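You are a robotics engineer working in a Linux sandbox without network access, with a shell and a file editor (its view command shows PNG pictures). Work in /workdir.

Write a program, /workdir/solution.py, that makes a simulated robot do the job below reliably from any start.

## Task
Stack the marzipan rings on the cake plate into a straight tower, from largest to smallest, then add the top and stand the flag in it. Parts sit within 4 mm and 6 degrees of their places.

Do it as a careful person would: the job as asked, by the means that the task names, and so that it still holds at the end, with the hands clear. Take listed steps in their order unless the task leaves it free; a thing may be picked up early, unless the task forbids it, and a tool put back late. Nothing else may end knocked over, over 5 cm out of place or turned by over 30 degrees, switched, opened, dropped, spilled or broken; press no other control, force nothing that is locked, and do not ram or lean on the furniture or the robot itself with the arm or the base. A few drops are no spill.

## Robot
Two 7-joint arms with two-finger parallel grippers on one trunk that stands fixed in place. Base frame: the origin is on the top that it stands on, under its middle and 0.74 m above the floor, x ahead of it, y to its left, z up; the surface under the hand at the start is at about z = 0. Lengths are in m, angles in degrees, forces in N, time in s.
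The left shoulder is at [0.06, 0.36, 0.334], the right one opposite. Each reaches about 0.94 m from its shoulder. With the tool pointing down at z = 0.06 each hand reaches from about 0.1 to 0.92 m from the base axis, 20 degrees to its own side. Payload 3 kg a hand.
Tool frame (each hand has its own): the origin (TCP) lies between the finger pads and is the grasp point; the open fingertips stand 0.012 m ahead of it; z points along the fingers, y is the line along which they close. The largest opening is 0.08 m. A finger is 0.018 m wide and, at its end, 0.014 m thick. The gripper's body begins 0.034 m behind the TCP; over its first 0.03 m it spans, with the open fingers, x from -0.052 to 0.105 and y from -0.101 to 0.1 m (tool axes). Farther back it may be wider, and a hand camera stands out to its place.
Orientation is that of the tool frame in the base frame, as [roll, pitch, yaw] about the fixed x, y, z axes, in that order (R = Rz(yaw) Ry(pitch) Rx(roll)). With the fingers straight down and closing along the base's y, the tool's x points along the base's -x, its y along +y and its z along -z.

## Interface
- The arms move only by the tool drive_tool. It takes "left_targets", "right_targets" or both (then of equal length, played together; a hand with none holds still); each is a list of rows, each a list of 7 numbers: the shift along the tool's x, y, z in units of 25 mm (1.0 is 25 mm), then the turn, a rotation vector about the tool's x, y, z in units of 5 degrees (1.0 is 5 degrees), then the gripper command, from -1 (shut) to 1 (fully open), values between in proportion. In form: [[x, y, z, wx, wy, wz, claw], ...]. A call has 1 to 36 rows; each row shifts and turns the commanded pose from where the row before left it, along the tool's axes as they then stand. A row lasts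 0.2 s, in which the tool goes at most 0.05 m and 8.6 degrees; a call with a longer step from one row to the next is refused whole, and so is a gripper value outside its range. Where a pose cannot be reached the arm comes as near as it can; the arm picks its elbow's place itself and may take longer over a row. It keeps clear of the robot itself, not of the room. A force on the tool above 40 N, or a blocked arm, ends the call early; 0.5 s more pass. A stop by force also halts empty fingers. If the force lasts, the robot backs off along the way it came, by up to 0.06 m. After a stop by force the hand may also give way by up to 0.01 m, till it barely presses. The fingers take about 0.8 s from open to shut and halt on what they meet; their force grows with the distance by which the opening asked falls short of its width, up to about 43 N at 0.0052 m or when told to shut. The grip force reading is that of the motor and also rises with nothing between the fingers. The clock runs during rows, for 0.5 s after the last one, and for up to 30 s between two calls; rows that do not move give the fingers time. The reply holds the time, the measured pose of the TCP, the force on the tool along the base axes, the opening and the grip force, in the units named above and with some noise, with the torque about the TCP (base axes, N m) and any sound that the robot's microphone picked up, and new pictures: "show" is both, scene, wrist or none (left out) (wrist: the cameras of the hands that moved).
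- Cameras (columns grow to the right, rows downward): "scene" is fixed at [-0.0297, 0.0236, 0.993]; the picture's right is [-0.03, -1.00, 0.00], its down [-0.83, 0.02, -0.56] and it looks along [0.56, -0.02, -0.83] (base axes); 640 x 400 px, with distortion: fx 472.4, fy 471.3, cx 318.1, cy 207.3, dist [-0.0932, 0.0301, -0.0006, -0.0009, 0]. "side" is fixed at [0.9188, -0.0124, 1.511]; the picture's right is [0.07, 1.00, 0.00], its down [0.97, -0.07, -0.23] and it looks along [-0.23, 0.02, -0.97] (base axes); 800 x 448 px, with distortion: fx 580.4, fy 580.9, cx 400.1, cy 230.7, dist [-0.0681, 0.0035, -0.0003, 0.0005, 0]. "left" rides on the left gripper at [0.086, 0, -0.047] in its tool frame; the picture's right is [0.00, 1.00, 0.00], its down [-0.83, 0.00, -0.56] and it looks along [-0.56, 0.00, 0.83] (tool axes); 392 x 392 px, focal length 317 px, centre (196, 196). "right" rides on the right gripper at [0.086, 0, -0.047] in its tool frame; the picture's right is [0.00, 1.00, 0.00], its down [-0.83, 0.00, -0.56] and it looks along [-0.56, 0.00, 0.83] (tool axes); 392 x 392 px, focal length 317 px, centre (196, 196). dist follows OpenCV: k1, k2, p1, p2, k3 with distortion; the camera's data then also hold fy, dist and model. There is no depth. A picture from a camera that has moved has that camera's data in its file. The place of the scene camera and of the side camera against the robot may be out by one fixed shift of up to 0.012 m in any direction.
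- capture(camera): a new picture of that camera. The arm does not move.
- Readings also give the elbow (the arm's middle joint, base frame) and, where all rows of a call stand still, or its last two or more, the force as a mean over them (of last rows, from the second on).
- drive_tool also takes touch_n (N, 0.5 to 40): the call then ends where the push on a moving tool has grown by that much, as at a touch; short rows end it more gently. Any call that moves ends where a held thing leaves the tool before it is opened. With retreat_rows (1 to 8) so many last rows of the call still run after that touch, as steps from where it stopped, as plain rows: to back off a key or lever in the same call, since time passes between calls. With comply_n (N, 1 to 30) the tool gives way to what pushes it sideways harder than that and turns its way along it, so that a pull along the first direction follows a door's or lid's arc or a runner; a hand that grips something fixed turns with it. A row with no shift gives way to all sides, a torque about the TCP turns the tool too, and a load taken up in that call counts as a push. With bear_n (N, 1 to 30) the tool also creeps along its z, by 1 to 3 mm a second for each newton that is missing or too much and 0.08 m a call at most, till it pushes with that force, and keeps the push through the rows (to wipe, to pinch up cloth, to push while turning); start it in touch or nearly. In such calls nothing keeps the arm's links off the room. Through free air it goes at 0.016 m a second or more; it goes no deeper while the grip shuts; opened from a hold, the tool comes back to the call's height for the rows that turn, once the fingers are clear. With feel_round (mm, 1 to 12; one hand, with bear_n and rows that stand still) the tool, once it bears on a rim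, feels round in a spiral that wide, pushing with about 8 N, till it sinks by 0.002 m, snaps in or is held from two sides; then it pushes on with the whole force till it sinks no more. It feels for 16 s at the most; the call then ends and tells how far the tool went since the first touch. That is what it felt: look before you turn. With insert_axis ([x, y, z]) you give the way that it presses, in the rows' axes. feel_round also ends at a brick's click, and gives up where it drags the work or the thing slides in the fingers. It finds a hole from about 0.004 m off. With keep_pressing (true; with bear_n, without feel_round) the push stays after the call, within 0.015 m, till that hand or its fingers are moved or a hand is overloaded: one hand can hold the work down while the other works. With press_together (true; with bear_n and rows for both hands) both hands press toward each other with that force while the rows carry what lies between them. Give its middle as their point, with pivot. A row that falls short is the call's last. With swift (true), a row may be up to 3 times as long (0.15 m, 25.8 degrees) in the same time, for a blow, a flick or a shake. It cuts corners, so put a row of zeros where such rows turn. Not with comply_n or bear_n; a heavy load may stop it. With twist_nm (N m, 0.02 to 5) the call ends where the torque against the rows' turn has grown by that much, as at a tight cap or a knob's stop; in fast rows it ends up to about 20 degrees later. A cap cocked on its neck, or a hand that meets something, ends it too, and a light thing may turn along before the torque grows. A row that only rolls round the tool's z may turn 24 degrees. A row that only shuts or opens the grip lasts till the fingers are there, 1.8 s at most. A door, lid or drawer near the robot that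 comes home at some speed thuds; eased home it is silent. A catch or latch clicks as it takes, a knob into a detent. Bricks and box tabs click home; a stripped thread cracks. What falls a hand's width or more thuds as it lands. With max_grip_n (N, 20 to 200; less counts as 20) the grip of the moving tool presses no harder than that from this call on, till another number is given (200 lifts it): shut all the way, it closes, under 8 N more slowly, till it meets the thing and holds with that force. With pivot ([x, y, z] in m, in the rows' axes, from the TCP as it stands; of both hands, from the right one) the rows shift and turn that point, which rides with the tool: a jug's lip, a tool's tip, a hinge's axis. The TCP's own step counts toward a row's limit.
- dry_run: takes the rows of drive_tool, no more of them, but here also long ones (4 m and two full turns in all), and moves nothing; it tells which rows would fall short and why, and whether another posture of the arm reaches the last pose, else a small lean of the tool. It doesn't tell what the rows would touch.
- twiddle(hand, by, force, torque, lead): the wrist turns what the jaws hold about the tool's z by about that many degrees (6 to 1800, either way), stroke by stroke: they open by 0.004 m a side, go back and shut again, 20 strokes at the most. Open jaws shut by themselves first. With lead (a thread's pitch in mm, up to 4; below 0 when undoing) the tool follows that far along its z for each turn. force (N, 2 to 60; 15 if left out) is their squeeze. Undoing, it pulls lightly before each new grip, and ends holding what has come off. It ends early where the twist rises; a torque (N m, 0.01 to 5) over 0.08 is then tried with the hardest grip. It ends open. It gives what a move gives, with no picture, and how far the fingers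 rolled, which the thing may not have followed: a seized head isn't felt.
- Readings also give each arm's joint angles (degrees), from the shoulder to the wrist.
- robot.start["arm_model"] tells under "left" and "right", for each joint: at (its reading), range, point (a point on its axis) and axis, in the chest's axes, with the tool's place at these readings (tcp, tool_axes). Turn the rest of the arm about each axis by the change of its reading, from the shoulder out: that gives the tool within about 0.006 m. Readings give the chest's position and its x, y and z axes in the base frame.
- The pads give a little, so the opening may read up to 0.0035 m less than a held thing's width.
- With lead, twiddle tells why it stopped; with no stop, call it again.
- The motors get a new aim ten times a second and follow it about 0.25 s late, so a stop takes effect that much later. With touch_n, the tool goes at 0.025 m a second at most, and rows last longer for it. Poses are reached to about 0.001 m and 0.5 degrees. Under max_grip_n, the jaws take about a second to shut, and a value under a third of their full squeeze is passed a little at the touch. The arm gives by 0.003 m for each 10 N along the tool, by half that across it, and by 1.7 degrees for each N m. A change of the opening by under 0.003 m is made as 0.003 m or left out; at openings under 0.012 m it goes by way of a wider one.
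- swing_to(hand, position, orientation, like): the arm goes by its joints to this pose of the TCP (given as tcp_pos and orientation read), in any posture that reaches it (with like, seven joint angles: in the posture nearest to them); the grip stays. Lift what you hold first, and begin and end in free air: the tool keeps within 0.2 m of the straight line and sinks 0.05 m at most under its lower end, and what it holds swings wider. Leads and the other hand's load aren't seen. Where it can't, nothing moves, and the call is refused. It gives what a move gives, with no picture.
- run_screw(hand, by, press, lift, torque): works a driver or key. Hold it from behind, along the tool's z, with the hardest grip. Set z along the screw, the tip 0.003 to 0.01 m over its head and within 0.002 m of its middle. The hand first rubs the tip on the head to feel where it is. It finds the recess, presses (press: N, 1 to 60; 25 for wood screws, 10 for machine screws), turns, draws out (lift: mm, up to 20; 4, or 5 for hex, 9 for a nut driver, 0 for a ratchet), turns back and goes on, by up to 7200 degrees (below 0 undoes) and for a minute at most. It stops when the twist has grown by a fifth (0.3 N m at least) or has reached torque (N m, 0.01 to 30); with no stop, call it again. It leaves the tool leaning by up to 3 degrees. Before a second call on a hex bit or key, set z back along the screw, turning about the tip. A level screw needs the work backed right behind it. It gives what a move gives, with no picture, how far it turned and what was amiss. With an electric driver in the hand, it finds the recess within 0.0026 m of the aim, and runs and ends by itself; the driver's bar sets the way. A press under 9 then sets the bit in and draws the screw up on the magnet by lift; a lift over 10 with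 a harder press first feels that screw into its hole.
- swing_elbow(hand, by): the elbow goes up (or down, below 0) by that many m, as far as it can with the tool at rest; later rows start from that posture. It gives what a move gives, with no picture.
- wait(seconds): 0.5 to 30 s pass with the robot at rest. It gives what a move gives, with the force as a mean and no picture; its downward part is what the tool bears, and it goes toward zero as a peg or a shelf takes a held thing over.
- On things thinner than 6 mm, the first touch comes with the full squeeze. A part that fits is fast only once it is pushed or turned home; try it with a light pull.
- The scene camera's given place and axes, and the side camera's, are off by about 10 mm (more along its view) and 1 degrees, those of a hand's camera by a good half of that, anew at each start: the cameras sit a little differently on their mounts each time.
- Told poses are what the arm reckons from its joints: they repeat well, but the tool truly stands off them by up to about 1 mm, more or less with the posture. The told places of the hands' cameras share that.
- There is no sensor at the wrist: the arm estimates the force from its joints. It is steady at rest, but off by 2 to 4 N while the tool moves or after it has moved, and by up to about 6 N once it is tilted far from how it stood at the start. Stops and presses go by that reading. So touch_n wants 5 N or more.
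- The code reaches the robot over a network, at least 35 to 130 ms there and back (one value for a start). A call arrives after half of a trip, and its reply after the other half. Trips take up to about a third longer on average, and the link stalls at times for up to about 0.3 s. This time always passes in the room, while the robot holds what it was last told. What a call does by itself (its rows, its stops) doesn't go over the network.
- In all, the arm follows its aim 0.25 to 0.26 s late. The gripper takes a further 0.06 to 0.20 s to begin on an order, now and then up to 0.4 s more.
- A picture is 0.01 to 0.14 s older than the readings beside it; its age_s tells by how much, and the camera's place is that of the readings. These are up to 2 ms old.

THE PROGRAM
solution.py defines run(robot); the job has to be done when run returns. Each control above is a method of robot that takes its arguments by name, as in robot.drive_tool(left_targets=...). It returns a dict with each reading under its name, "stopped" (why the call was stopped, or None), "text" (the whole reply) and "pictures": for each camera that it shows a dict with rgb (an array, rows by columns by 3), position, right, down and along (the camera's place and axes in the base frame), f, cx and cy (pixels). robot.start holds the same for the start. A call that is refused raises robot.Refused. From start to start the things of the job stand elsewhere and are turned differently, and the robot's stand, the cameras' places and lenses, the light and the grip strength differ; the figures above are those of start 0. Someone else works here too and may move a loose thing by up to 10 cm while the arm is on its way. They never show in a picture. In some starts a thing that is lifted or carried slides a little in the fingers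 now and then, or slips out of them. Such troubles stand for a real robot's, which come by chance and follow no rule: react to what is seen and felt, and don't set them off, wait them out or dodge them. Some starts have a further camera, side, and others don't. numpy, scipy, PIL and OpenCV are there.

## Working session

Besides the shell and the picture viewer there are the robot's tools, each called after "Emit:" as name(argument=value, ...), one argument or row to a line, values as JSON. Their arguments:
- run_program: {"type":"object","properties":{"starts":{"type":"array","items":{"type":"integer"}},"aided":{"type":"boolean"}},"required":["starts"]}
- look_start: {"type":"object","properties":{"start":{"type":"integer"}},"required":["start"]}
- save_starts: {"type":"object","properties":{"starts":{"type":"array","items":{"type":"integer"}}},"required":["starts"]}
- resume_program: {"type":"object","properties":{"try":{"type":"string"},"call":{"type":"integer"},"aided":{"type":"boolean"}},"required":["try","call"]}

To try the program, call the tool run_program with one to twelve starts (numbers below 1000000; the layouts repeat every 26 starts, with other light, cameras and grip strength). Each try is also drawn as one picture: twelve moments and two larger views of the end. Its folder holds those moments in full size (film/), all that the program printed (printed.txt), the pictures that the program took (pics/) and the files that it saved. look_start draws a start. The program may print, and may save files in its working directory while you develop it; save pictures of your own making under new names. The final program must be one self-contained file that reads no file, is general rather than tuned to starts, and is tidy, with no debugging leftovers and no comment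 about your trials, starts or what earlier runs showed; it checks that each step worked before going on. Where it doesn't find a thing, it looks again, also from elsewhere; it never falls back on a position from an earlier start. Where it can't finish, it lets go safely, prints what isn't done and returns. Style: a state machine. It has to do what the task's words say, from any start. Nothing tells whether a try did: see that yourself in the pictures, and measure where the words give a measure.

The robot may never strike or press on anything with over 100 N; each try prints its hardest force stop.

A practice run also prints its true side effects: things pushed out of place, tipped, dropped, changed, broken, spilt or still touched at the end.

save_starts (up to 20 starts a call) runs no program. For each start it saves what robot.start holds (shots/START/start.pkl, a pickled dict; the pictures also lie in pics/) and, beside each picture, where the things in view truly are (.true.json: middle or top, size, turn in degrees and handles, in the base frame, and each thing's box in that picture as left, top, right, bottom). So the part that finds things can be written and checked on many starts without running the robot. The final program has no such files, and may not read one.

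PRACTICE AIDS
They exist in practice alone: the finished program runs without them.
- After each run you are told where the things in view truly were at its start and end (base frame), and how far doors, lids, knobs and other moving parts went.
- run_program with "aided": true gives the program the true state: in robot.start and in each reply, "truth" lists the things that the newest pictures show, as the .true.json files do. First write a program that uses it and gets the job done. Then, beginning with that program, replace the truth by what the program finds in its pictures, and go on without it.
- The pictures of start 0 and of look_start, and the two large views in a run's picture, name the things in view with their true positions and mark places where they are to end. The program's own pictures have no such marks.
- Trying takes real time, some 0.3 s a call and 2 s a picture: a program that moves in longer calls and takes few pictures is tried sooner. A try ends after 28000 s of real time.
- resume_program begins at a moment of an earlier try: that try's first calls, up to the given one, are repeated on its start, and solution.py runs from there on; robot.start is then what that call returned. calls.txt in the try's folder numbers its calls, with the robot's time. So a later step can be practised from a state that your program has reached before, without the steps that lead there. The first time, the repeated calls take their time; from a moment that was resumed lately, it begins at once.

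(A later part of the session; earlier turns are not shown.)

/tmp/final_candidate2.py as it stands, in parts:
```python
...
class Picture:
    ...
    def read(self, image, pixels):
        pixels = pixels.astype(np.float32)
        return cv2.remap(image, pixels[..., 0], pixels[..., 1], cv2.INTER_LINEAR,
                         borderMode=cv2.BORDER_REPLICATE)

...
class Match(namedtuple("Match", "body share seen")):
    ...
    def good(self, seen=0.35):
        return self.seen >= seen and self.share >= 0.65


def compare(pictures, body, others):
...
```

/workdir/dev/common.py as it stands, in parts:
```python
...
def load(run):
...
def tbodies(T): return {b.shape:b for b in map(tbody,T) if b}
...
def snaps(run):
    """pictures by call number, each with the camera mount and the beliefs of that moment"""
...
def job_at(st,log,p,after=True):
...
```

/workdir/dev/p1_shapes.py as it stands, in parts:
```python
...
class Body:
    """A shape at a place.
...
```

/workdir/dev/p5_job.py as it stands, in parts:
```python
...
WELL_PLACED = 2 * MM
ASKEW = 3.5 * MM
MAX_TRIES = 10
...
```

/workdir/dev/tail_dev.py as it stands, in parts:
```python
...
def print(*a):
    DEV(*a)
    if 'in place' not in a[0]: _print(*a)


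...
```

```bash
cd /workdir/dev; cat /tmp/creep.py; echo ----; cat /tmp/gap.py; echo ----; cat tail_dev.py; echo ----; cat /tmp/fin.py; cat build.sh
```

```text
import sys; sys.path.insert(0,'/workdir/dev')
exec(open('/workdir/dev/common.py').read())
from multiprocessing import Pool
def one(run):
    try: st,log=pickle.load(open(f'/workdir/runs/{run}/log.pkl','rb'))
    except Exception: return [],[]
    txt=open(f'/workdir/runs/{run}/dev.txt').read()
    if 'TEST DROP' in txt: return [],[]
    last={}; plate=None; out=[]; first={}; 
    for tag,r in log:
        T=tbodies(r.get('truth') or []); sn=r['snap']
        if PLATE in T: plate=T[PLATE].pos
        if plate is None: continue
        cur=tag.split(' ',1)[1]
        for s,b in T.items():
            if s in RINGS and apart(b.pos,plate)<.02 and abs(b.pos[2]-.0225-.017*RINGS.index(s))<.003 and not(sn['load'] and sn['load'][0]==s.name):
                d=(b.pos-plate)[:2]*1000
                if s in last and s.name!=cur and np.linalg.norm(d-last[s][0])>1.5:
                    out.append(f"{run[:3]}:{run.split('start')[1]} {s.name[:3]} {last[s][0]}->{d} [{last[s][1]}..{sn['n']}] {last[s][2].split('/')[0]}..{tag}")
                last[s]=(d,sn['n'],tag)
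                if s.name==cur or s not in first: first[s]=d
    return out,[(RINGS.index(s),*first[s],*last[s][0]) for s in last]
runs=[os.path.basename(d) for d in sorted(glob.glob('/workdir/runs/0[2-4]*_start*')) if os.path.exists(d+'/log.pkl')]
with Pool(4) as P: A=P.map(one,runs)
for o,_ in A:
    for l in o: print(l)
F=np.array(sum((f for _,f in A),[])); print(len(F))
for k in range(10):
    m=F[:,0]==k; print(k,m.sum(),'placed',np.percentile(np.hypot(*F[m,1:3].T),[50,90,100]),'end',np.percentile(np.hypot(*F[m,3:].T),[50,90,100]),'drift',(F[m,3:]-F[m,1:3]).mean(0))
----
import sys; sys.path.insert(0,'/workdir/dev')
exec(open('/workdir/dev/common.py').read())
from multiprocessing import Pool
def one(run):
    try: st,log=pickle.load(open(f'/workdir/runs/{run}/log.pkl','rb'))
    except Exception: return []
    out=[]
    for k,(tag,r) in enumerate(log[:-4]):
        if not (tag.startswith('set_down') and 'shift_load' in tag and r['snap']['load']): continue
        s=[s for s in ORDER if s.name==r['snap']['load'][0]][0]; i=ORDER.index(s)
        if s is FLAG or i==0: continue
        h='left' if r['left_grasp_force']>1 else 'right'
        a=log[k-1][1]; A=tbodies(a.get('truth') or []); Z={}
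        for j in range(k+1,k+4): Z.update(tbodies(log[j][1].get('truth') or []))
        if s not in A or s not in Z or h+'_tcp_pos' not in a: continue
        gap=(A[s].pos[2]-(a[h+'_tcp_pos'][2]-r[h+'_tcp_pos'][2])-Z[s].pos[2])*1000
        under=[(Z[u].pos-A[u].pos)[:2]*1000 for u in ORDER[max(i-3,0):i] if u in A and u in Z]
        ang=angle_between(tool_of(r,h).axes[:,2],-UP)
        out.append((run,i,gap,r[h+'_contact_force'][2]-a[h+'_contact_force'][2],np.mean(under,0) if under else np.zeros(2),bool(r['stopped']),ang,(Z[s].pos-A[s].pos)[:2]*1000))
    return out
runs=[os.path.basename(d) for d in sorted(glob.glob('/workdir/runs/0[2-4]*_start*')) if os.path.exists(d+'/log.pkl') and os.path.basename(d)>='023']
with Pool(4) as P: A=sum(P.map(one,runs),[])
G=np.array([(a[1],a[2],a[3],*a[4],a[5],a[6],np.linalg.norm(a[7])) for a in A]); print(len(G))
for i in range(1,11):
    m=G[:,0]==i; print(i,m.sum(),'gap',np.percentile(G[m,1],[0,10,50,90,100]),'dF',np.percentile(G[m,2],[10,50,90,100]),'under',G[m,3:5].mean(0),'stops',G[m,5].sum())
for lo,hi in ((-9,-1),(-1,-.5),(-.5,0),(0,.5),(.5,1),(1,1.5),(1.5,2.5),(2.5,9)):
    m=(G[:,1]>=lo)&(G[:,1]<hi)&(G[:,0]>=1)
    if m.any(): print(lo,hi,m.sum(),'dF',G[m,2].mean().round(2),'under',G[m,3:5].mean(0),'own move',G[m,7].mean().round(2))
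for lo,hi in ((0,4),(4,10),(10,17),(17,40)):
    m=(G[:,6]>=lo)&(G[:,6]<hi); print('lean',lo,hi,m.sum(),'gap',np.percentile(G[m,1],[0,10,50,90]),'under',G[m,3:5].mean(0))
for a in A:
    if np.linalg.norm(a[4])>.9 or a[5]: print(a[0],a[1],round(a[2],1),round(a[3],1),a[4],a[5],round(a[6]))
----


import pickle as _pickle, time as _time, traceback as _tb, sys as _sys


_out = []
_print = print


def DEV(*a):
    _out.append(' '.join(map(str, a)))


def print(*a):
    DEV(*a)
    if 'in place' not in a[0]: _print(*a)


class _Rec:
    def __init__(self, robot):
        self.robot, self.start, self.Refused, self.log, self.job, self.n = robot, robot.start, robot.Refused, [], None, 0
        self.cpu = _time.process_time(); self.truth = {}

    def __getattr__(self, name):
        def call(**kw):
            f = _sys._getframe(1); stack = []
            while f: stack.append(f.f_code.co_name); f = f.f_back
            stack = [s for s in stack[::-1] if hasattr(Job, s) and s not in ('run',)]
            cpu = _time.process_time() - self.cpu
            rep = getattr(self.robot, name)(**kw); self.n += 1
            job = self.job; h = kw.get('hand') or kw.get('camera') or ('left' if 'left_targets' in kw else 'right'); hh = job.hand.name
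            tag = '/'.join(stack) + ' ' + job.shape.name
            snap = dict(bodies=[(b.shape.name, b.pos.copy(), b.axis.copy()) for b in job.bodies()], load=job.load and (job.load.shape.name, job.load.pos.copy(), job.load.axis.copy()), errors={x.name: x.camera.errors.copy() for x in job.hands}, n=self.n)
            self.log.append((tag, {**rep, 'snap': snap}))
            if h + '_tcp_pos' in rep:
                rows = kw.get(h + '_targets', [])
                extra = ''
                for o in rep.get('truth') or []:
                    nm = f"{o['size'][0] * 1000:.0f} mm ring" if o['name'] == 'marzipan ring' else o['name'].split()[-1]
                    c = np.array(o['centre'])
                    if nm == job.shape.name and job.load and hh + '_tcp_pos' in rep:
                        ax = Rotation.from_euler('xyz', rep[hh + '_orientation'], degrees=True).as_matrix()
                        extra += f" held true {np.round((c - rep[hh + '_tcp_pos']) @ ax * 1000, 1)} tilt {o.get('tilt')} est {np.round(job.load.middle * 1000, 1)}"
                    elif nm in self.truth and nm not in ('leaflet',) and np.linalg.norm(c - self.truth[nm]) > 0.0025:
                        extra += f" MOVED {nm} {self.truth[nm]}->{c} tilt {o.get('tilt')}"
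                    self.truth[nm] = c
                DEV(f"   [{self.n}] t={rep['time_s']} cpu={cpu:.1f} {tag} {h[0]} {name if name != 'drive_tool' else len(rows)} p={rep[h + '_tcp_pos']} o={rep[h + '_orientation']} F={rep[h + '_contact_force']} gap={rep[h + '_finger_gap']} {rep[h + '_grasp_force']} q={[round(q) for q in rep[h + '_joint angles']]} {(rep['stopped'] or '')[:110]}{extra}")
            self.cpu = _time.process_time()
            return rep
        return call


_make = Job


def run(robot):
    rec = _Rec(robot)
    rec.job = job = _make(rec)
    try:
        job.run()
    except Exception:
        _tb.print_exc(file=_sys.stdout)
    finally:
        for h in job.hands: DEV(h.name, 'mount', np.round(h.camera.errors[:3] * 1000, 1), np.round(np.degrees(h.camera.errors[3:]), 2))
        open('dev.txt', 'w').write('\n'.join(_out) + '\n')
        _pickle.dump((rec.start, rec.log), open('log.pkl', 'wb'))
----
import sys; sys.path.insert(0,'/workdir/dev')
exec(open('/workdir/dev/common.py').read())
A=[]
for run in sys.argv[1:]:
    if not os.path.exists(f'/workdir/runs/{run}/log.pkl'): continue
    st,log=pickle.load(open(f'/workdir/runs/{run}/log.pkl','rb'))
    if 'complete' not in open(f'/workdir/runs/{run}/dev.txt').read(): continue
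    T={};O={}
    for tag,r in log:
        for o in r.get('truth') or []:
            b=tbody(o)
            if b: T[b.shape]=b; O[b.shape]=o
    y=np.radians(O[FLAG]['yaw']); ax=np.array([[np.cos(y),np.sin(y)],[-np.sin(y),np.cos(y)]])
    d=lambda s,t=PLATE: ax@(T[s].pos-T[t].pos)[:2]*1000
    worst=max(RINGS,key=lambda s:np.linalg.norm(d(s)))
    h=[h for h in ('left','right') for tag,r in log if tag.endswith(' top') and r.get(h+'_grasp_force',0)>1][-1]
    print(run,h[0],'top',d(TOP),'top-55',d(TOP,RINGS[-1]),'flag',d(FLAG),'flag-top',d(FLAG,TOP),O[FLAG]['tilt'],'worst',worst.name[:3],np.linalg.norm(d(worst)).round(1))
    A.append(np.r_[d(TOP),d(TOP,RINGS[-1]),d(FLAG),d(FLAG,TOP)])
A=np.array(A); print(A.mean(0),A.std(0))
#!/bin/bash
cd /workdir
cat dev/p[0-9]_*.py > solution.py
[ "$1" = dev ] && cat dev/tail_dev.py >> solution.py
python3 -c "import ast;ast.parse(open('/workdir/solution.py').read())" && wc -l solution.py
```

```bash
cd /workdir/dev; cat common.py; grep -n "STACKED\|^LEVEL\|^NEARBY\|^LOOSE\|^NARROW\|^WIDE" p2_vision.py; sed -n 1,140p p2_vision.py; ls /tmp/*.py | tr '\n' ' '
```

```text
import sys,pickle,time; sys.path.insert(0,'/workdir/dev')
from sheet import sheet
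import glob
src=''.join(open(f).read() for f in sorted(glob.glob('/workdir/dev/p[0-9]_*.py')))
exec(compile(src,'sol','exec'))
np.set_printoptions(precision=2,suppress=True,linewidth=200)
def tool_of(r,h): return Pose(np.array(r[h+'_tcp_pos']),Rotation.from_euler('xyz',r[h+'_orientation'],degrees=True).as_matrix())
def posture_of(st,r,h):
    ro=R(); ro.start=st; H=Hand(ro,h); H.note(r); return H.posture
def errors_of(snap,h,cam):
    if 'errors' in snap: return snap['errors'][h].copy()
    m=Pose(*snap['mounts'][h]); return np.r_[cam.told.local(m.pos),Rotation.from_matrix(cam.told.axes.T@m.axes).as_rotvec(),np.zeros(6)]
def load(run):
    st,log=pickle.load(open(f'/workdir/runs/{run}/log.pkl','rb'))
    cams={h:Camera(tool_of(st,h),st['pictures'][h]) for h in('left','right')}
    P=[]
    for tag,r in log:
        for h,s in r['pictures'].items():
            if h in cams and h+'_tcp_pos' in r:
                p=Picture(cams[h],s,posture_of(st,r,h),r[h+'_finger_gap']); p.tag=tag; p.hand=h; p.truth=r.get('truth'); P.append(p)
    return st,cams,P
def tbody(o):
    n=o['name']; c=np.array(o['centre'])
    sh=RINGS[round((.145-o['size'][0])/.01)] if n=='marzipan ring' else TOP if 'top' in n else PLATE if 'plate' in n else FLAG if 'flag' in n else None
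    if sh is None: return None
    if sh is FLAG: c=c-.02*np.array([np.cos(np.radians(o['yaw'])),np.sin(np.radians(o['yaw'])),0])
    b=Body(sh,c-UP*sh.height/2); b.ttilt=o.get('tilt',0); return b
def tbodies(T): return {b.shape:b for b in map(tbody,T) if b}
def draw(p,bodies,others=(),sc=2):
    im=cv2.resize(p.rgb[...,::-1].astype('u1'),None,fx=sc,fy=sc,interpolation=cv2.INTER_CUBIC)
    for b in bodies:
        e=find_edges(p,b,[o for o in others if o is not b],1.5*MM); ok=e.found&(abs(edge_misses(p,b,e)[0])<2.2)
        for u,k in zip(p.project(b.frame.world(e.points))[0],ok):
            cv2.circle(im,tuple(int(a) for a in (u+.5)*sc*8-4),9,(0,255,0) if k else (255,0,255),-1,cv2.LINE_AA,3)
    return im
def mount(c): return np.r_[c.errors[:3]*1000,np.degrees(c.errors[3:])]

def use_mounts(cams):
    M=pickle.load(open('/workdir/v/mounts.pkl','rb'))
    for c in cams.values():
        k=tuple(np.round(c.told.pos,7))
        if k in M: c.mount=Pose(*M[k]); c.doubt=MM

import json,os
def load_pics(run):
    """pictures of a run without a log, from its pics folder"""
    s=int(run.split('start')[1]); d=f'/workdir/runs/{run}/pics'
    def shot(f):
        j=json.load(open(f[:-3]+'json')); j['rgb']=cv2.imread(f)[...,::-1]; return j
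    st=pickle.load(open(f'/workdir/shots/{s}/start.pkl','rb')) if os.path.exists(f'/workdir/shots/{s}/start.pkl') else None
    cams={h:Camera(tool_of(st,h),st['pictures'][h]) for h in('left','right')}
    P=[]
    for f in sorted(glob.glob(d+'/*.png'),key=lambda f:int(os.path.basename(f).split('_')[0])):
        n,h=os.path.basename(f)[:-4].split('_')
        if h in cams and int(n)>0:
            j=shot(f); c=cams[h]; ax=Camera.axes_of(j)@c.told.axes.T
            p=Picture(c,j,np.array(j['position'])-ax@c.told.pos,0.08); p.hand=h; p.n=int(n); P.append(p)
    return st,cams,P
def start_truth(s):
    T={}
    for f in glob.glob(f'/workdir/shots/{s}/pics/*.true.json'):
        d=json.load(open(f)); d=d if isinstance(d,list) else d.get('things',d)
        for o in d: T[(o['name'],round(o['size'][0],3))]=o
    return list(T.values())
class R: Refused=Exception
def new_job(st):
    r=R(); r.start=st; return Job(r)
def snaps(run):
    """pictures by call number, each with the camera mount and the beliefs of that moment"""
    st,log=pickle.load(open(f'/workdir/runs/{run}/log.pkl','rb'))
    out={}
    for k,(tag,r) in enumerate(log):
        for h,s in r['pictures'].items():
            if h in ('left','right') and h+'_tcp_pos' in r:
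                cam=Camera(tool_of(st,h),st['pictures'][h]); nx=log[min(k+1,len(log)-1)][1]['snap']
                cam.errors=errors_of(nx,h,cam); cam.doubt=MM
                p=Picture(cam,s,posture_of(st,r,h),r[h+'_finger_gap']); p.tag=tag; p.hand=h; p.truth=r.get('truth')
                S={x.name:x for x in ORDER+[PLATE,HOLDER]}
                p.before={S[n]:Body(S[n],a,b) for n,a,b in r['snap']['bodies']}
                p.after={S[n]:Body(S[n],a,b) for n,a,b in nx['bodies']}
                l=r['snap']['load']; p.load=l and Body(S[l[0]],l[1],l[2])
                out[r['snap']['n']]=p
    return out
def grid(ims,name,cols=3):
    ims=list(ims)
    while len(ims)%cols: ims.append(ims[0]*0)
    cv2.imwrite(f'/workdir/v/{name}.png',np.vstack([np.hstack(ims[i:i+cols]) for i in range(0,len(ims),cols)]))
def oval(pics,body,others):
    """level fit with an extra stretch: returns pos, mean radius error, ovality amplitude and direction"""
    b=match(pics,body,LEVEL,others,NARROW).body
    E=[find_edges(p,b,others,3.5*MM) for p in pics]
    def res(x):
        out=[]
        for p,e in zip(pics,E):
            q=e.points.copy(); a=np.arctan2(q[:,1],q[:,0]); r=np.hypot(q[:,0],q[:,1])
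            q[:,:2]*=(1+(x[2]+x[3]*np.cos(2*a)+x[4]*np.sin(2*a))*MM/b.shape.radius)[:,None]
            px,_=p.project(b.pos+q+np.array([x[0],x[1],0])*MM)
            out.append(((px-e.pixels)*e.normals).sum(1)[e.found])
        return np.concatenate(out)
    r=least_squares(res,np.zeros(5),loss='cauchy',f_scale=.7); x=r.x
    return f'pos {np.round(b.pos[:2]*1000+x[:2],1)} dr {x[2]:.2f} oval {np.hypot(x[3],x[4]):.2f} short dir {(np.degrees(np.arctan2(x[4],x[3]))/2+90)%180:.0f} med {np.median(abs(r.fun)):.2f}'
def board_yaw(st,log):
    for T in [st.get('truth')]+[r.get('truth') for _,r in log]:
        for o in T or []:
            if 'board' in o['name']: return o['yaw']-90
    return 0.
def job_at(st,log,p,after=True):
    job=new_job(st); B={k:b.copy() for k,b in (p.after if after else p.before).items()}
    job.plate,job.holder=B.pop(PLATE),B.pop(HOLDER); job.board=Pose(job.holder.pos,turn('z',board_yaw(st,log)))
    if FLAG in B: B[FLAG].side=job.board.axes[:,1]
    job.loose=B
    for s in ORDER[:-1]:
        if s in B and apart(B[s].pos,job.plate.pos)<.01 and abs(B[s].pos[2]-job.plate.pos[2]-PLATE_FLOOR-.017*len(job.tower))<.005: job.tower.append(B.pop(s))
        else: break
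    job.sound=len(job.tower); job.loose=B; job.uncalibrated=[]; job.plate_found=True
    return job
219:LEVEL = Belief((0.03, 0.03, 0.5 * MM), (0.3, 0.3, 0.3))
220:LOOSE = Belief((0.03, 0.03, 6 * MM), (12, 12, 12))
221:NEARBY = Belief((3 * MM, 3 * MM, MM), (1, 1, 1))
222:STACKED = Belief((4 * MM, 4 * MM, 0.3 * MM), (0.2, 0.2, 0.2))
225:WIDEST = np.array([16, 12, 8, 5, 3, 1.5, 1.5]) * MM
226:WIDE = np.array([8, 5, 3, 1.5, 1.5]) * MM
227:NARROW = np.array([4, 2, 1.5]) * MM
# -------------------------------------------------------------------- vision

CHANNELS = {
    "red": lambda r, g, b: r,
    "green": lambda r, g, b: g,
    "warmth": lambda r, g, b: r - b,
    "white": lambda r, g, b: 3 * r - 2 * b,
    "icing": lambda r, g, b: b / (r + 30),
    "straw": lambda r, g, b: r + g - b,
    "brass": lambda r, g, b: -200 * b / (g + 10),
    "cloth": lambda r, g, b: r - 2 * g + b / 2,
}


# The tool's pose as told, and how it shifts and turns with each of the first six joints.
Posture = namedtuple("Posture", "told screws")


class Picture:
    """A hand camera's picture.  Its pose follows the calibration of that camera."""

    def __init__(self, camera, shot, posture, gap):
        self.camera, self.gap = camera, gap
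        axes = Camera.axes_of(shot) @ camera.told.axes.T
        self.posture = Posture(Pose(posture.told.pos, axes), posture.screws)
        self.focal, self.centre = shot["f"], np.array([shot["cx"], shot["cy"]]) - 0.5
        self.rgb = np.asarray(shot["rgb"], dtype=np.float32)
        self.size = np.array(self.rgb.shape[1::-1])
        self.crusts = {}

    @property
    def tool(self):
        return self.camera.tool(self.posture)

    @property
    def pose(self):
        tool, mount = self.tool, self.camera.mount
        return Pose(tool.world(mount.pos), tool.axes @ mount.axes)

    def project(self, points):
        """Pixels and depths of points."""
        local = self.pose.local(points)
        depth = np.maximum(local[..., 2], 0.01)
        return self.centre + self.focal * local[..., :2] / depth[..., None], depth

    def rays(self, step):
        """Lines of sight through a grid of pixels, by rows and columns."""
        pixels = np.stack(np.meshgrid(*(np.arange(0, n, step) for n in self.size)), axis=-1)
        local = np.dstack([(pixels - self.centre) / self.focal, np.ones(pixels.shape[:2])])
        return local @ self.pose.axes.T

    def channel(self, name, depth):
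        """Warmth is red less blue; crust is warmth with the icing lines filled in."""
        if name == "colour":
            return self.rgb
        if name != "crust":
            return np.ascontiguousarray(CHANNELS[name](*np.moveaxis(self.rgb, -1, 0)))
        warmth = self.channel("warmth", depth)
        width = (int(2.5 * MM * self.focal / depth) | 1) + 2
        if width not in self.crusts:
            disc = cv2.getStructuringElement(cv2.MORPH_ELLIPSE, (width, width))
            self.crusts[width] = cv2.morphologyEx(warmth, cv2.MORPH_CLOSE, disc)
        return self.crusts[width]

    def shows(self, points, border=3):
        """Which points lie inside the picture and clear of the fingers."""
        pixels, depth = self.project(points)
        seen = ((pixels > border) & (pixels < self.size - 1 - border)).all(axis=-1) & (depth > 0.02)
        eye = self.camera.mount.pos
        rays = self.tool.local(points) - eye
        rays[np.abs(rays) < 1e-9] = 1e-9
        margin = self.camera.doubt + 1.5 * MM
        for mirror in ([1, 1, 1], [1, -1, 1]):
            for low, high in finger_boxes(self.gap):
                near = (np.subtract(low, margin) - eye * mirror) / (rays * mirror)
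                far = (np.add(high, margin) - eye * mirror) / (rays * mirror)
                seen &= np.minimum(near, far).max(axis=-1) > np.maximum(near, far).min(axis=-1)
        return seen

    def overlooks(self, body):
        """Whether the body is seen steeply enough to be measured."""
        return angle_between(unit(self.pose.pos - body.middle), body.axis) < 50

    def lines_up(self, one, other):
        """Whether two bodies lie on about the same line of sight."""
        eye = self.pose.pos
        return np.linalg.norm(np.cross(unit(one.middle - eye), other.middle - eye)) < 0.02

    def read(self, image, pixels):
        pixels = pixels.astype(np.float32)
        return cv2.remap(image, pixels[..., 0], pixels[..., 1], cv2.INTER_LINEAR,
                         borderMode=cv2.BORDER_REPLICATE)

    def from_above(self, channel, z, cell):
        """The channel on the level plane at z: (values with NaN where unseen, places)."""
        eye = self.pose.pos
        ahead = self.pose.axes[:, 2]
        depth = (eye[2] - z) / max(-ahead[2], 0.5)
        steps = np.arange(-0.85 * depth, 0.85 * depth, cell)
        places = np.stack(np.meshgrid(steps, steps, [0.0], indexing="ij"), axis=-1)[:, :, 0]
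        places += eye + depth * ahead
        places[..., 2] = z
        image = cv2.GaussianBlur(self.channel(channel, depth), (0, 0),
                                 0.4 * cell * self.focal / depth)
        values = self.read(image, self.project(places)[0])
        values[~self.shows(places, 0)] = np.nan
        return values, places


JOINT_SPREAD = 0.2
TOOL_SPREAD = 0.6


class Camera:
    """A hand camera's mount as told, and twelve errors: the mount's pose and the joints' zeros."""

    def __init__(self, tool, shot):
        self.told = Pose(tool.local(np.array(shot["position"])), tool.axes.T @ self.axes_of(shot))
        self.errors = np.zeros(12)
        self.doubt = 6 * MM

    @property
    def mount(self):
        return Pose(self.told.world(self.errors[:3]), self.told.axes @ rotation(self.errors[3:6]))

    def tool(self, posture):
        shift, spin = (self.errors[6:] @ posture.screws).reshape(2, 3)
        return Pose(posture.told.pos + shift, rotation(spin) @ posture.told.axes)

    @staticmethod
    def stiffness(postures):
        """How firmly the errors are held to zero.  The joints' errors nearly cancel at the tool."""
        spread = np.repeat([10 * MM, np.radians(0.8), np.radians(JOINT_SPREAD)], [3, 3, 6])
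        stiffness = np.diag(spread ** -2.0)
        shifts = [posture.screws[:, :3] / (TOOL_SPREAD * MM) for posture in postures]
        stiffness[6:, 6:] += np.mean([shift @ shift.T for shift in shifts], axis=0)
        return stiffness

    @staticmethod
    def axes_of(shot):
/tmp/a.py /tmp/acc.py /tmp/arm.py /tmp/arm2.py /tmp/arm3.py /tmp/arm4.py /tmp/armset.py /tmp/b.py /tmp/bel.py /tmp/c.py /tmp/c1.py /tmp/c2.py /tmp/c3.py /tmp/c4.py /tmp/cal.py /tmp/cal2.py /tmp/cal3.py /tmp/cal4.py /tmp/cal5.py /tmp/cal6.py /tmp/cal6r.py /tmp/creep.py /tmp/d.py /tmp/d64.py /tmp/d64b.py /tmp/e.py /tmp/e1.py /tmp/f5.py /tmp/fin.py /tmp/final_candidate.py /tmp/final_candidate2.py /tmp/fl.py /tmp/fl2.py /tmp/flag2.py /tmp/flagset.py /tmp/flank.py /tmp/flank2.py /tmp/fp.py /tmp/fp2.py /tmp/gap.py /tmp/hist.py /tmp/ice.py /tmp/miss.py /tmp/nf.py /tmp/ov.py /tmp/pl.py /tmp/pl2.py /tmp/poses.py /tmp/pp.py /tmp/pr.py /tmp/reg.py /tmp/reg2.py /tmp/reg3.py /tmp/regrip.py /tmp/routes.py /tmp/sv.py /tmp/sv2.py /tmp/t1.py /tmp/t2.py /tmp/t3.py /tmp/tb.py /tmp/tip.py /tmp/tip2.py /tmp/top.py /tmp/top2.py /tmp/top3.py /tmp/top4.py /tmp/topset.py /tmp/tr.py /tmp/trk.py /tmp/tum.py /tmp/tumall.py /tmp/unused.py /tmp/v.py /tmp/x.py /tmp/x1.py /tmp/x2.py /tmp/x3.py 
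```

```bash
cd /workdir/dev; cat > /tmp/sv3.py <<'EOF'
import sys; sys.path.insert(0,'/workdir/dev')
exec(open('/workdir/dev/common.py').read())
from multiprocessing import Pool
def one(run):
    try: st,log=pickle.load(open(f'/workdir/runs/{run}/log.pkl','rb'))
    except Exception: return []
    if not any(r.get('truth') for _,r in log[:10]): return []
    S=snaps(run); ks=[k for k in S if S[k].tag.startswith('survey')]; out=[]
    for i in range(0,len(ks)-2,3):
        pics=[S[k] for k in ks[i:i+3]]
        job=job_at(st,log,pics[0],after=False)
        T={}
        for p in pics: T.update(tbodies(p.truth or []))
        if PLATE not in T: continue
        bodies=[Body(b.shape,b.pos,b.axis) for b in (job.plate,*job.tower)]; plate,*parts=bodies
        others=parts+list(job.loose.values())
        fit(list(product(pics,bodies)),dict.fromkeys(bodies,STACKED),others)
        for part in parts:
            if part.shape not in T: continue
            f=compare(pics,part,[o for o in others if o is not part])
            out.append((run,ORDER.index(part.shape),(part.pos-plate.pos)[:2]*1000,(T[part.shape].pos-T[PLATE].pos)[:2]*1000,f.share,f.good(seen=0)))
    return out
runs=[os.path.basename(d) for d in sorted(glob.glob('/workdir/runs/0[2-4]*_start*')) if os.path.exists(d+'/log.pkl') and os.path.basename(d)>='023']
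with Pool(2) as P: A=sum(P.map(one,runs),[])
print(len(A),len({a[0] for a in A}))
E=np.array([(a[1],*a[2],*a[3],a[5]) for a in A])
for k in range(11):
    m=E[:,0]==k; d=E[m,1:3]-E[m,3:5]; print(k,m.sum(),'good',E[m,5].mean().round(2),'err',np.percentile(np.hypot(*d.T),[50,90,100]),'bias',d.mean(0),'est',np.percentile(np.hypot(*E[m,1:3].T),[50,90,100]),'true',np.percentile(np.hypot(*E[m,3:5].T),[50,90,100]))
for a in A:
    if max(np.linalg.norm(a[2]),np.linalg.norm(a[3]))>2.6: print(a)
EOF
time python3 /tmp/sv3.py
```

```text
862 68
0 124 good 0.87 err [0.77 1.35 1.94] bias [-0.21  0.21] est [0.77 1.45 1.93] true [1.   1.41 2.24]
1 113 good 0.63 err [0.7  1.66 4.26] bias [-0.14  0.21] est [0.79 1.68 3.44] true [1.   1.41 3.  ]
2 106 good 0.99 err [0.63 1.17 1.65] bias [-0.19  0.03] est [0.65 1.58 9.83] true [1.   1.41 9.  ]
3 91 good 0.99 err [0.56 1.39 2.27] bias [-0.09  0.11] est [0.87 1.54 2.71] true [1. 2. 3.]
4 83 good 0.9 err [0.73 1.42 2.16] bias [-0.01  0.14] est [0.72 1.43 4.67] true [1.   1.41 5.39]
5 75 good 0.95 err [0.65 1.27 2.96] bias [-0.05  0.04] est [1.02 1.65 8.93] true [1.   2.   9.06]
6 64 good 0.81 err [0.81 1.45 5.33] bias [ 0.07 -0.03] est [0.68 1.71 6.99] true [1.   1.41 7.28]
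7 55 good 0.45 err [0.85 1.62 3.34] bias [-0.15  0.02] est [1.22 2.   2.29] true [1.   1.77 3.16]
8 53 good 0.68 err [0.8  1.72 3.09] bias [-0.07  0.12] est [0.85 1.75 2.76] true [1.   2.   2.24]
9 50 good 0.64 err [0.92 2.25 3.07] bias [ 0.03 -0.05] est [0.92 3.01 3.95] true [1.   2.83 5.39]
10 48 good 0.98 err [0.51 1.12 4.55] bias [ 0.   -0.27] est [1.34 2.16 5.15] true [1.41 2.24 5.  ]
('024_start62', 1, array([-1.08,  3.12]), array([ 0., -1.]), np.float64(0.4722222222222222), np.False_)
('024_start62', 9, array([-3.02, -0.76]), array([-2., -2.]), np.float64(0.5428571428571428), np.False_)
('024_start62', 10, array([-3.56, -3.71]), array([-3., -4.]), np.float64(0.8202247191011236), np.True_)
('024_start62', 9, array([-3.52, -0.52]), array([-2., -2.]), np.float64(0.6571428571428571), np.True_)
('024_start62', 9, array([ 0.42, -2.77]), array([ 2., -5.]), np.float64(0.5), np.False_)
('024_start63', 2, array([-9.82,  0.24]), array([-9.,  0.]), np.float64(0.7920792079207921), np.True_)
('024_start64', 5, array([ 8.81, -1.49]), array([ 9., -1.]), np.float64(0.9130434782608695), np.True_)
('024_start65', 1, array([ 0.07, -3.44]), array([ 0., -3.]), np.float64(0.9582309582309583), np.True_)
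('024_start65', 2, array([-3.92,  6.1 ]), array([-4.,  6.]), np.float64(0.9441489361702128), np.True_)
('024_start65', 5, array([-3.05, -3.52]), array([-3., -3.]), np.float64(0.9198473282442748), np.True_)
('024_start65', 6, array([6.85, 1.35]), array([7., 2.]), np.float64(0.9484126984126984), np.True_)
('026_start67', 6, array([ 0.25, -2.93]), array([ 1., -2.]), np.float64(0.825), np.True_)
('026_start70', 1, array([0.65, 3.25]), array([0., 0.]), np.float64(0.4411764705882353), np.False_)
('026_start75', 1, array([1.34, 0.46]), array([2., 2.]), np.float64(0.65625), np.True_)
('026_start75', 3, array([0.2 , 0.74]), array([0., 3.]), np.float64(0.9534883720930233), np.True_)
('026_start75', 5, array([0.73, 0.65]), array([0., 3.]), np.float64(0.813953488372093), np.True_)
('026_start75', 7, array([1.31, 0.04]), array([1., 3.]), np.float64(0.7428571428571429), np.True_)
('026_start75', 9, array([ 1.91, -0.72]), array([2., 2.]), np.float64(0.6972477064220184), np.True_)
('026_start75', 1, array([1.65, 0.34]), array([2., 2.]), np.float64(0.6363636363636364), np.False_)
('026_start75', 3, array([0.26, 0.76]), array([0., 3.]), np.float64(0.8863636363636364), np.True_)
('026_start75', 5, array([0.72, 0.13]), array([0., 3.]), np.float64(0.7659574468085106), np.True_)
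('026_start75', 6, array([ 0.87, -5.26]), array([0., 0.]), np.float64(0.42105263157894735), np.False_)
('026_start75', 7, array([ 1.42, -0.31]), array([1., 3.]), np.float64(0.7027027027027027), np.True_)
('026_start75', 9, array([ 2.74, -0.44]), array([2., 2.]), np.float64(0.8333333333333334), np.True_)
('026_start75', 10, array([ 3.43, -2.39]), array([2., 0.]), np.float64(0.7624309392265194), np.True_)
('026_start75', 1, array([1.41, 0.73]), array([2., 2.]), np.float64(0.75), np.True_)
('026_start75', 3, array([-0.05,  0.83]), array([0., 3.]), np.float64(0.9090909090909091), np.True_)
('026_start75', 5, array([0.63, 0.18]), array([0., 3.]), np.float64(0.782608695652174), np.True_)
('026_start75', 6, array([ 0.4 , -4.64]), array([0., 0.]), np.float64(0.43243243243243246), np.False_)
('026_start75', 7, array([ 1.4 , -0.17]), array([1., 3.]), np.float64(0.7894736842105263), np.True_)
('026_start75', 8, array([ 0.46, -2.72]), array([-1.,  0.]), np.float64(0.65625), np.True_)
('026_start75', 9, array([ 3.95, -0.07]), array([4., 3.]), np.float64(0.7368421052631579), np.True_)
('026_start75', 10, array([ 0.33, -1.35]), array([-1.,  3.]), np.float64(0.7704918032786885), np.True_)
('027_start64', 9, array([2.62, 1.25]), array([2., 0.]), np.float64(0.8611111111111112), np.True_)
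('027_start75', 6, array([ 0.15, -4.44]), array([ 0., -1.]), np.float64(0.5128205128205128), np.False_)
('027_start75', 6, array([ 1.26, -3.47]), array([1., 1.]), np.float64(0.43243243243243246), np.False_)
('032_start84', 4, array([-1.71, -4.35]), array([-2., -5.]), np.float64(0.8282208588957055), np.True_)
('032_start84', 1, array([-1.69,  2.59]), array([-1., -1.]), np.float64(0.3611111111111111), np.False_)
('032_start84', 5, array([-1.81,  1.98]), array([-2.,  1.]), np.float64(0.6551724137931034), np.True_)
('034_start93', 3, array([-2.55,  0.91]), array([-2.,  1.]), np.float64(0.8641114982578397), np.True_)
('038_start96', 9, array([ 2.18, -2.06]), array([ 0., -1.]), np.float64(0.4473684210526316), np.False_)
('041_start1000', 9, array([0.91, 3.23]), array([1., 1.]), np.float64(0.6272727272727273), np.False_)
('042_start1000', 9, array([0.52, 3.35]), array([1., 3.]), np.float64(0.6571428571428571), np.True_)
('043_start103', 7, array([-1.49,  1.07]), array([-2.,  2.]), np.float64(0.631578947368421), np.False_)
real	0m52.730s
user	1m30.372s
sys	0m7.215s
```

```bash
cd /workdir/dev; sed -i 's/^ASKEW = 3.5 \* MM/ASKEW = 3 * MM/' p5_job.py; grep -n "^ASKEW" p5_job.py; ./build.sh dev
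```

```text
12:ASKEW = 3 * MM
2024 solution.py
```

Emit:
run_program(
  starts=[109,111,116,119,121,131],
  aided=true,
)

```text
start 109: the program ran to its end; ended at 434 s after 175 calls; force stops 0; side effects: none; picture: runs/048_start109/film.png
truly, at the start (base frame, m): blue-rimmed cake plate middle [0.47, -0.041, 0.02], turned 89.0 degrees; marzipan ring middle [0.378, -0.42, 0.02], turned -97.0 degrees; marzipan ring middle [0.427, 0.144, 0.02], turned 89.0 degrees; marzipan ring middle [0.609, -0.409, 0.02], turned -106.0 degrees; marzipan ring middle [0.334, 0.316, 0.017], turned -124.0 degrees; marzipan ring middle [0.412, -0.22, 0.02], turned 89.0 degrees; marzipan ring middle [0.637, 0.372, 0.02], turned -30.0 degrees; marzipan ring middle [0.567, -0.248, 0.02], turned 89.0 degrees; marzipan ring middle [0.554, 0.195, 0.02], turned -1.0 degrees; marzipan ring middle [0.676, -0.178, 0.02], turned -133.0 degrees; marzipan ring middle [0.695, 0.186, 0.017], turned 158.0 degrees; marzipan top middle [0.532, -0.169, 0.024], turned 175.0 degrees; cake flag middle [0.64, 0.028, 0.064], turned 89.0 degrees; cake board middle [0.515, -0.042, 0.013], turned 89.0 degrees
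truly, at the end (base frame, m): blue-rimmed cake plate middle [0.47, -0.041, 0.02], turned 89.0 degrees; marzipan ring middle [0.469, -0.04, 0.031], turned -96.0 degrees; marzipan ring middle [0.47, -0.041, 0.048], turned 103.0 degrees; marzipan ring middle [0.47, -0.041, 0.065], turned -106.0 degrees; marzipan ring middle [0.47, -0.041, 0.082], turned -124.0 degrees; marzipan ring middle [0.47, -0.042, 0.099], turned 89.0 degrees; marzipan ring middle [0.471, -0.041, 0.116], turned -30.0 degrees; marzipan ring middle [0.47, -0.042, 0.133], turned 89.0 degrees; marzipan ring middle [0.469, -0.04, 0.15], turned -2.0 degrees; marzipan ring middle [0.469, -0.042, 0.167], turned -133.0 degrees; marzipan ring middle [0.469, -0.042, 0.184], turned 130.0 degrees; marzipan top middle [0.47, -0.042, 0.205], turned 175.0 degrees; cake flag middle [0.471, -0.019, 0.248], turned 89.0 degrees
truly, parts that move: settle lid turns from 0 (shut) to 97 (open) degrees: -0 at the start, -0 to -0 on the way, -0 at the end
135 mm ring: the two views of it disagree
The tower is complete.

start 111: the program ran to its end; ended at 448 s after 176 calls; force stops 0; side effects: none; picture: runs/048_start111/film.png
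truly, at the start (base frame, m): blue-rimmed cake plate middle [0.47, 0.037, 0.02], turned 90.0 degrees; marzipan ring middle [0.454, -0.348, 0.02], turned -129.0 degrees; marzipan ring middle [0.425, 0.222, 0.02], turned 90.0 degrees; marzipan ring middle [0.656, -0.376, 0.018], turned -25.0 degrees; marzipan ring middle [0.4, 0.446, 0.02], turned 143.0 degrees; marzipan ring middle [0.418, -0.151, 0.02], turned -169.0 degrees; marzipan ring middle [0.579, 0.472, 0.018], turned -65.0 degrees; marzipan ring middle [0.571, -0.168, 0.02], turned 90.0 degrees; marzipan ring middle [0.652, 0.303, 0.02], turned -99.0 degrees; marzipan ring middle [0.641, -0.088, 0.02], turned 90.0 degrees; marzipan ring middle [0.625, 0.172, 0.02], turned 90.0 degrees; marzipan top middle [0.683, -0.164, 0.024], turned -176.0 degrees; cake flag middle [0.64, 0.109, 0.064], turned 90.0 degrees; cake board middle [0.515, 0.037, 0.013], turned 90.0 degrees; ring cake leaflet middle [0.203, 0.004, 0.133], turned 96.0 degrees
truly, at the end (base frame, m): blue-rimmed cake plate middle [0.47, 0.037, 0.02], turned 90.0 degrees; marzipan ring middle [0.47, 0.037, 0.031], turned -129.0 degrees; marzipan ring middle [0.47, 0.037, 0.048], turned 105.0 degrees; marzipan ring middle [0.47, 0.037, 0.065], turned -25.0 degrees; marzipan ring middle [0.47, 0.037, 0.082], turned 145.0 degrees; marzipan ring middle [0.47, 0.037, 0.099], turned -169.0 degrees; marzipan ring middle [0.471, 0.038, 0.116], turned -66.0 degrees; marzipan ring middle [0.47, 0.037, 0.133], turned 91.0 degrees; marzipan ring middle [0.471, 0.037, 0.15], turned -100.0 degrees; marzipan ring middle [0.47, 0.037, 0.167], turned 90.0 degrees; marzipan ring middle [0.471, 0.037, 0.184], turned 15.0 degrees; marzipan top middle [0.47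, 0.035, 0.205], turned -177.0 degrees; cake flag middle [0.47, 0.059, 0.248], turned 90.0 degrees
truly, parts that move: gift tray left inner wall turns from 90 (shut) to 0 (open) degrees: -0 at the start, -0 to -0 on the way, -0 at the end
145 mm ring: the two views of it disagree
The tower is complete.

start 116: the program ran to its end; ended at 492 s after 184 calls; force stops 0; side effects: none; picture: runs/048_start116/film.png
truly, at the start (base frame, m): blue-rimmed cake plate middle [0.624, 0.017, 0.02], turned 89.0 degrees; marzipan ring middle [0.516, -0.342, 0.02], turned -84.0 degrees; marzipan ring middle [0.581, 0.202, 0.02], turned 89.0 degrees; marzipan ring middle [0.757, -0.389, 0.02], turned -99.0 degrees; marzipan ring middle [0.579, 0.409, 0.02], turned 7.0 degrees; marzipan ring middle [0.657, -0.183, 0.02], turned 104.0 degrees; marzipan ring middle [0.832, 0.423, 0.018], turned -83.0 degrees; marzipan ring middle [0.796, -0.216, 0.02], turned 73.0 degrees; marzipan ring middle [0.747, 0.245, 0.02], turned 89.0 degrees; marzipan ring middle [0.793, -0.11, 0.02], turned 89.0 degrees; marzipan ring middle [0.732, 0.462, 0.015], turned -100.0 degrees; marzipan top middle [0.812, -0.032, 0.024], turned 143.0 degrees; cake flag middle [0.795, 0.086, 0.064], turned 89.0 degrees; ring cake leaflet middle [0.333, 0.067, 0.133], turned 79.0 degrees; cake board middle [0.669, 0.016, 0.013], turned 89.0 degrees
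truly, at the end (base frame, m): blue-rimmed cake plate middle [0.624, 0.017, 0.02], turned 89.0 degrees; marzipan ring middle [0.624, 0.016, 0.03], turned -84.0 degrees; marzipan ring middle [0.625, 0.017, 0.047], turned 104.0 degrees; marzipan ring middle [0.625, 0.016, 0.064], turned -98.0 degrees; marzipan ring middle [0.624, 0.017, 0.081], turned 7.0 degrees; marzipan ring middle [0.624, 0.016, 0.098], turned 105.0 degrees; marzipan ring middle [0.625, 0.018, 0.115], turned -86.0 degrees; marzipan ring middle [0.625, 0.016, 0.132], turned 72.0 degrees; marzipan ring middle [0.625, 0.017, 0.149], turned 91.0 degrees; marzipan ring middle [0.625, 0.017, 0.166], turned 90.0 degrees; marzipan ring middle [0.625, 0.018, 0.183], turned -100.0 degrees; marzipan top middle [0.624, 0.016, 0.205], turned 143.0 degrees; cake flag middle [0.624, 0.04, 0.248], turned 89.0 degrees
The tower is complete.

start 119: the program ran to its end; ended at 488 s after 194 calls; force stops 0; side effects: none; picture: runs/048_start119/film.png
truly, at the start (base frame, m): blue-rimmed cake plate middle [0.526, 0.062, 0.02], turned 90.0 degrees; marzipan ring middle [0.404, -0.297, 0.02], turned 20.0 degrees; marzipan ring middle [0.482, 0.247, 0.02], turned 90.0 degrees; marzipan ring middle [0.64, -0.36, 0.02], turned -4.0 degrees; marzipan ring middle [0.457, 0.453, 0.02], turned 14.0 degrees; marzipan ring middle [0.49, -0.114, 0.02], turned 63.0 degrees; marzipan ring middle [0.625, 0.403, 0.02], turned -160.0 degrees; marzipan ring middle [0.679, -0.187, 0.02], turned -46.0 degrees; marzipan ring middle [0.648, 0.291, 0.02], turned 90.0 degrees; marzipan ring middle [0.696, -0.064, 0.02], turned 90.0 degrees; marzipan ring middle [0.747, 0.295, 0.018], turned -7.0 degrees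; marzipan top middle [0.703, 0.02, 0.024], turned -13.0 degrees; cake flag middle [0.697, 0.132, 0.064], turned 90.0 degrees; cake board middle [0.571, 0.061, 0.013], turned 90.0 degrees; ring cake leaflet middle [0.265, 0.156, 0.133], turned 90.0 degrees
truly, at the end (base frame, m): blue-rimmed cake plate middle [0.526, 0.062, 0.02], turned 90.0 degrees; marzipan ring middle [0.525, 0.061, 0.031], turned 19.0 degrees; marzipan ring middle [0.527, 0.062, 0.048], turned 90.0 degrees; marzipan ring middle [0.526, 0.062, 0.065], turned -5.0 degrees; marzipan ring middle [0.527, 0.062, 0.082], turned 14.0 degrees; marzipan ring middle [0.526, 0.062, 0.099], turned 64.0 degrees; marzipan ring middle [0.526, 0.062, 0.116], turned -160.0 degrees; marzipan ring middle [0.527, 0.061, 0.133], turned -47.0 degrees; marzipan ring middle [0.527, 0.062, 0.15], turned 91.0 degrees; marzipan ring middle [0.527, 0.061, 0.167], turned 90.0 degrees; marzipan ring middle [0.526, 0.063, 0.184], turned -8.0 degrees; marzipan top middle [0.527, 0.061, 0.205], turned -13.0 degrees; cake flag middle [0.527, 0.084, 0.248], turned 91.0 degrees
truly, parts that move: settle lid turns from 0 (shut) to 97 (open) degrees: -0 at the start, -0 to -0 on the way, -0 at the end
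125 mm ring: it slipped out of the fingers
The tower is complete.

start 121: the program ran to its end; ended at 416 s after 174 calls; force stops 0; side effects: none; picture: runs/048_start121/film.png
truly, at the start (base frame, m): blue-rimmed cake plate middle [0.52, -0.003, 0.02], turned 88.0 degrees; marzipan ring middle [0.398, -0.355, 0.02], turned -79.0 degrees; marzipan ring middle [0.48, 0.183, 0.02], turned 88.0 degrees; marzipan ring middle [0.628, -0.406, 0.02], turned 91.0 degrees; marzipan ring middle [0.474, 0.416, 0.02], turned 174.0 degrees; marzipan ring middle [0.474, -0.199, 0.02], turned 91.0 degrees; marzipan ring middle [0.634, 0.36, 0.02], turned 53.0 degrees; marzipan ring middle [0.614, -0.211, 0.02], turned 88.0 degrees; marzipan ring middle [0.609, 0.219, 0.02], turned -179.0 degrees; marzipan ring middle [0.686, -0.133, 0.02], turned 88.0 degrees; marzipan ring middle [0.708, 0.245, 0.02], turned -7.0 degrees; marzipan top middle [0.648, 0.125, 0.024], turned -18.0 degrees; cake flag middle [0.692, 0.063, 0.064], turned 88.0 degrees; cake board middle [0.565, -0.004, 0.013], turned 88.0 degrees
truly, at the end (base frame, m): blue-rimmed cake plate middle [0.52, -0.003, 0.02], turned 88.0 degrees; marzipan ring middle [0.518, -0.004, 0.031], turned -79.0 degrees; marzipan ring middle [0.52, -0.002, 0.048], turned 88.0 degrees; marzipan ring middle [0.52, -0.003, 0.065], turned 92.0 degrees; marzipan ring middle [0.52, -0.003, 0.082], turned 174.0 degrees; marzipan ring middle [0.519, -0.003, 0.099], turned 92.0 degrees; marzipan ring middle [0.519, -0.002, 0.116], turned 52.0 degrees; marzipan ring middle [0.52, -0.004, 0.133], turned 89.0 degrees; marzipan ring middle [0.52, -0.004, 0.15], turned 179.0 degrees; marzipan ring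 middle [0.52, -0.004, 0.167], turned 89.0 degrees; marzipan ring middle [0.522, -0.003, 0.184], turned -7.0 degrees; marzipan top middle [0.52, -0.005, 0.205], turned -18.0 degrees; cake flag middle [0.521, 0.019, 0.248], turned 88.0 degrees
truly, parts that move: gift tray left inner wall turns from 90 (shut) to 0 (open) degrees: -0 at the start, -0 to -0 on the way, -0 at the end; settle lid turns from 0 (shut) to 97 (open) degrees: -0 at the start, -0 to -0 on the way, -0 at the end
The tower is complete.

start 131: the program ran to its end; ended at 498 s after 189 calls; force stops 0; side effects: none; picture: runs/048_start131/film.png
truly, at the start (base frame, m): blue-rimmed cake plate middle [0.515, -0.005, 0.02], turned 91.0 degrees; marzipan ring middle [0.481, -0.44, 0.019], turned 3.0 degrees; marzipan ring middle [0.468, 0.18, 0.02], turned 91.0 degrees; marzipan ring middle [0.674, -0.332, 0.02], turned -6.0 degrees; marzipan ring middle [0.366, 0.354, 0.017], turned 123.0 degrees; marzipan ring middle [0.492, -0.193, 0.02], turned -168.0 degrees; marzipan ring middle [0.645, 0.381, 0.02], turned 84.0 degrees; marzipan ring middle [0.617, -0.209, 0.02], turned 91.0 degrees; marzipan ring middle [0.617, 0.262, 0.02], turned 33.0 degrees; marzipan ring middle [0.725, -0.142, 0.02], turned -7.0 degrees; marzipan ring middle [0.66, 0.142, 0.02], turned 165.0 degrees; marzipan top middle [0.739, -0.043, 0.021], turned -67.0 degrees; cake flag middle [0.684, 0.068, 0.064], turned 91.0 degrees; cake board middle [0.56, -0.004, 0.013], turned 91.0 degrees; ring cake leaflet middle [0.246, -0.084, 0.133], turned 86.0 degrees
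truly, at the end (base frame, m): blue-rimmed cake plate middle [0.515, -0.005, 0.02], turned 91.0 degrees; marzipan ring middle [0.513, -0.005, 0.03], turned 2.0 degrees; marzipan ring middle [0.515, -0.005, 0.047], turned 105.0 degrees; marzipan ring middle [0.515, -0.004, 0.064], turned -6.0 degrees; marzipan ring middle [0.515, -0.004, 0.081], turned 123.0 degrees; marzipan ring middle [0.514, -0.004, 0.098], turned -168.0 degrees; marzipan ring middle [0.514, -0.004, 0.115], turned 85.0 degrees; marzipan ring middle [0.516, -0.004, 0.132], turned 94.0 degrees; marzipan ring middle [0.514, -0.003, 0.149], turned 32.0 degrees; marzipan ring middle [0.514, -0.005, 0.166], turned -7.0 degrees; marzipan ring middle [0.514, -0.005, 0.183], turned 151.0 degrees; marzipan top middle [0.515, -0.006, 0.205], turned -63.0 degrees; cake flag middle [0.515, 0.017, 0.248], turned 91.0 degrees
105 mm ring: the two views of it disagree
The tower is complete.
```

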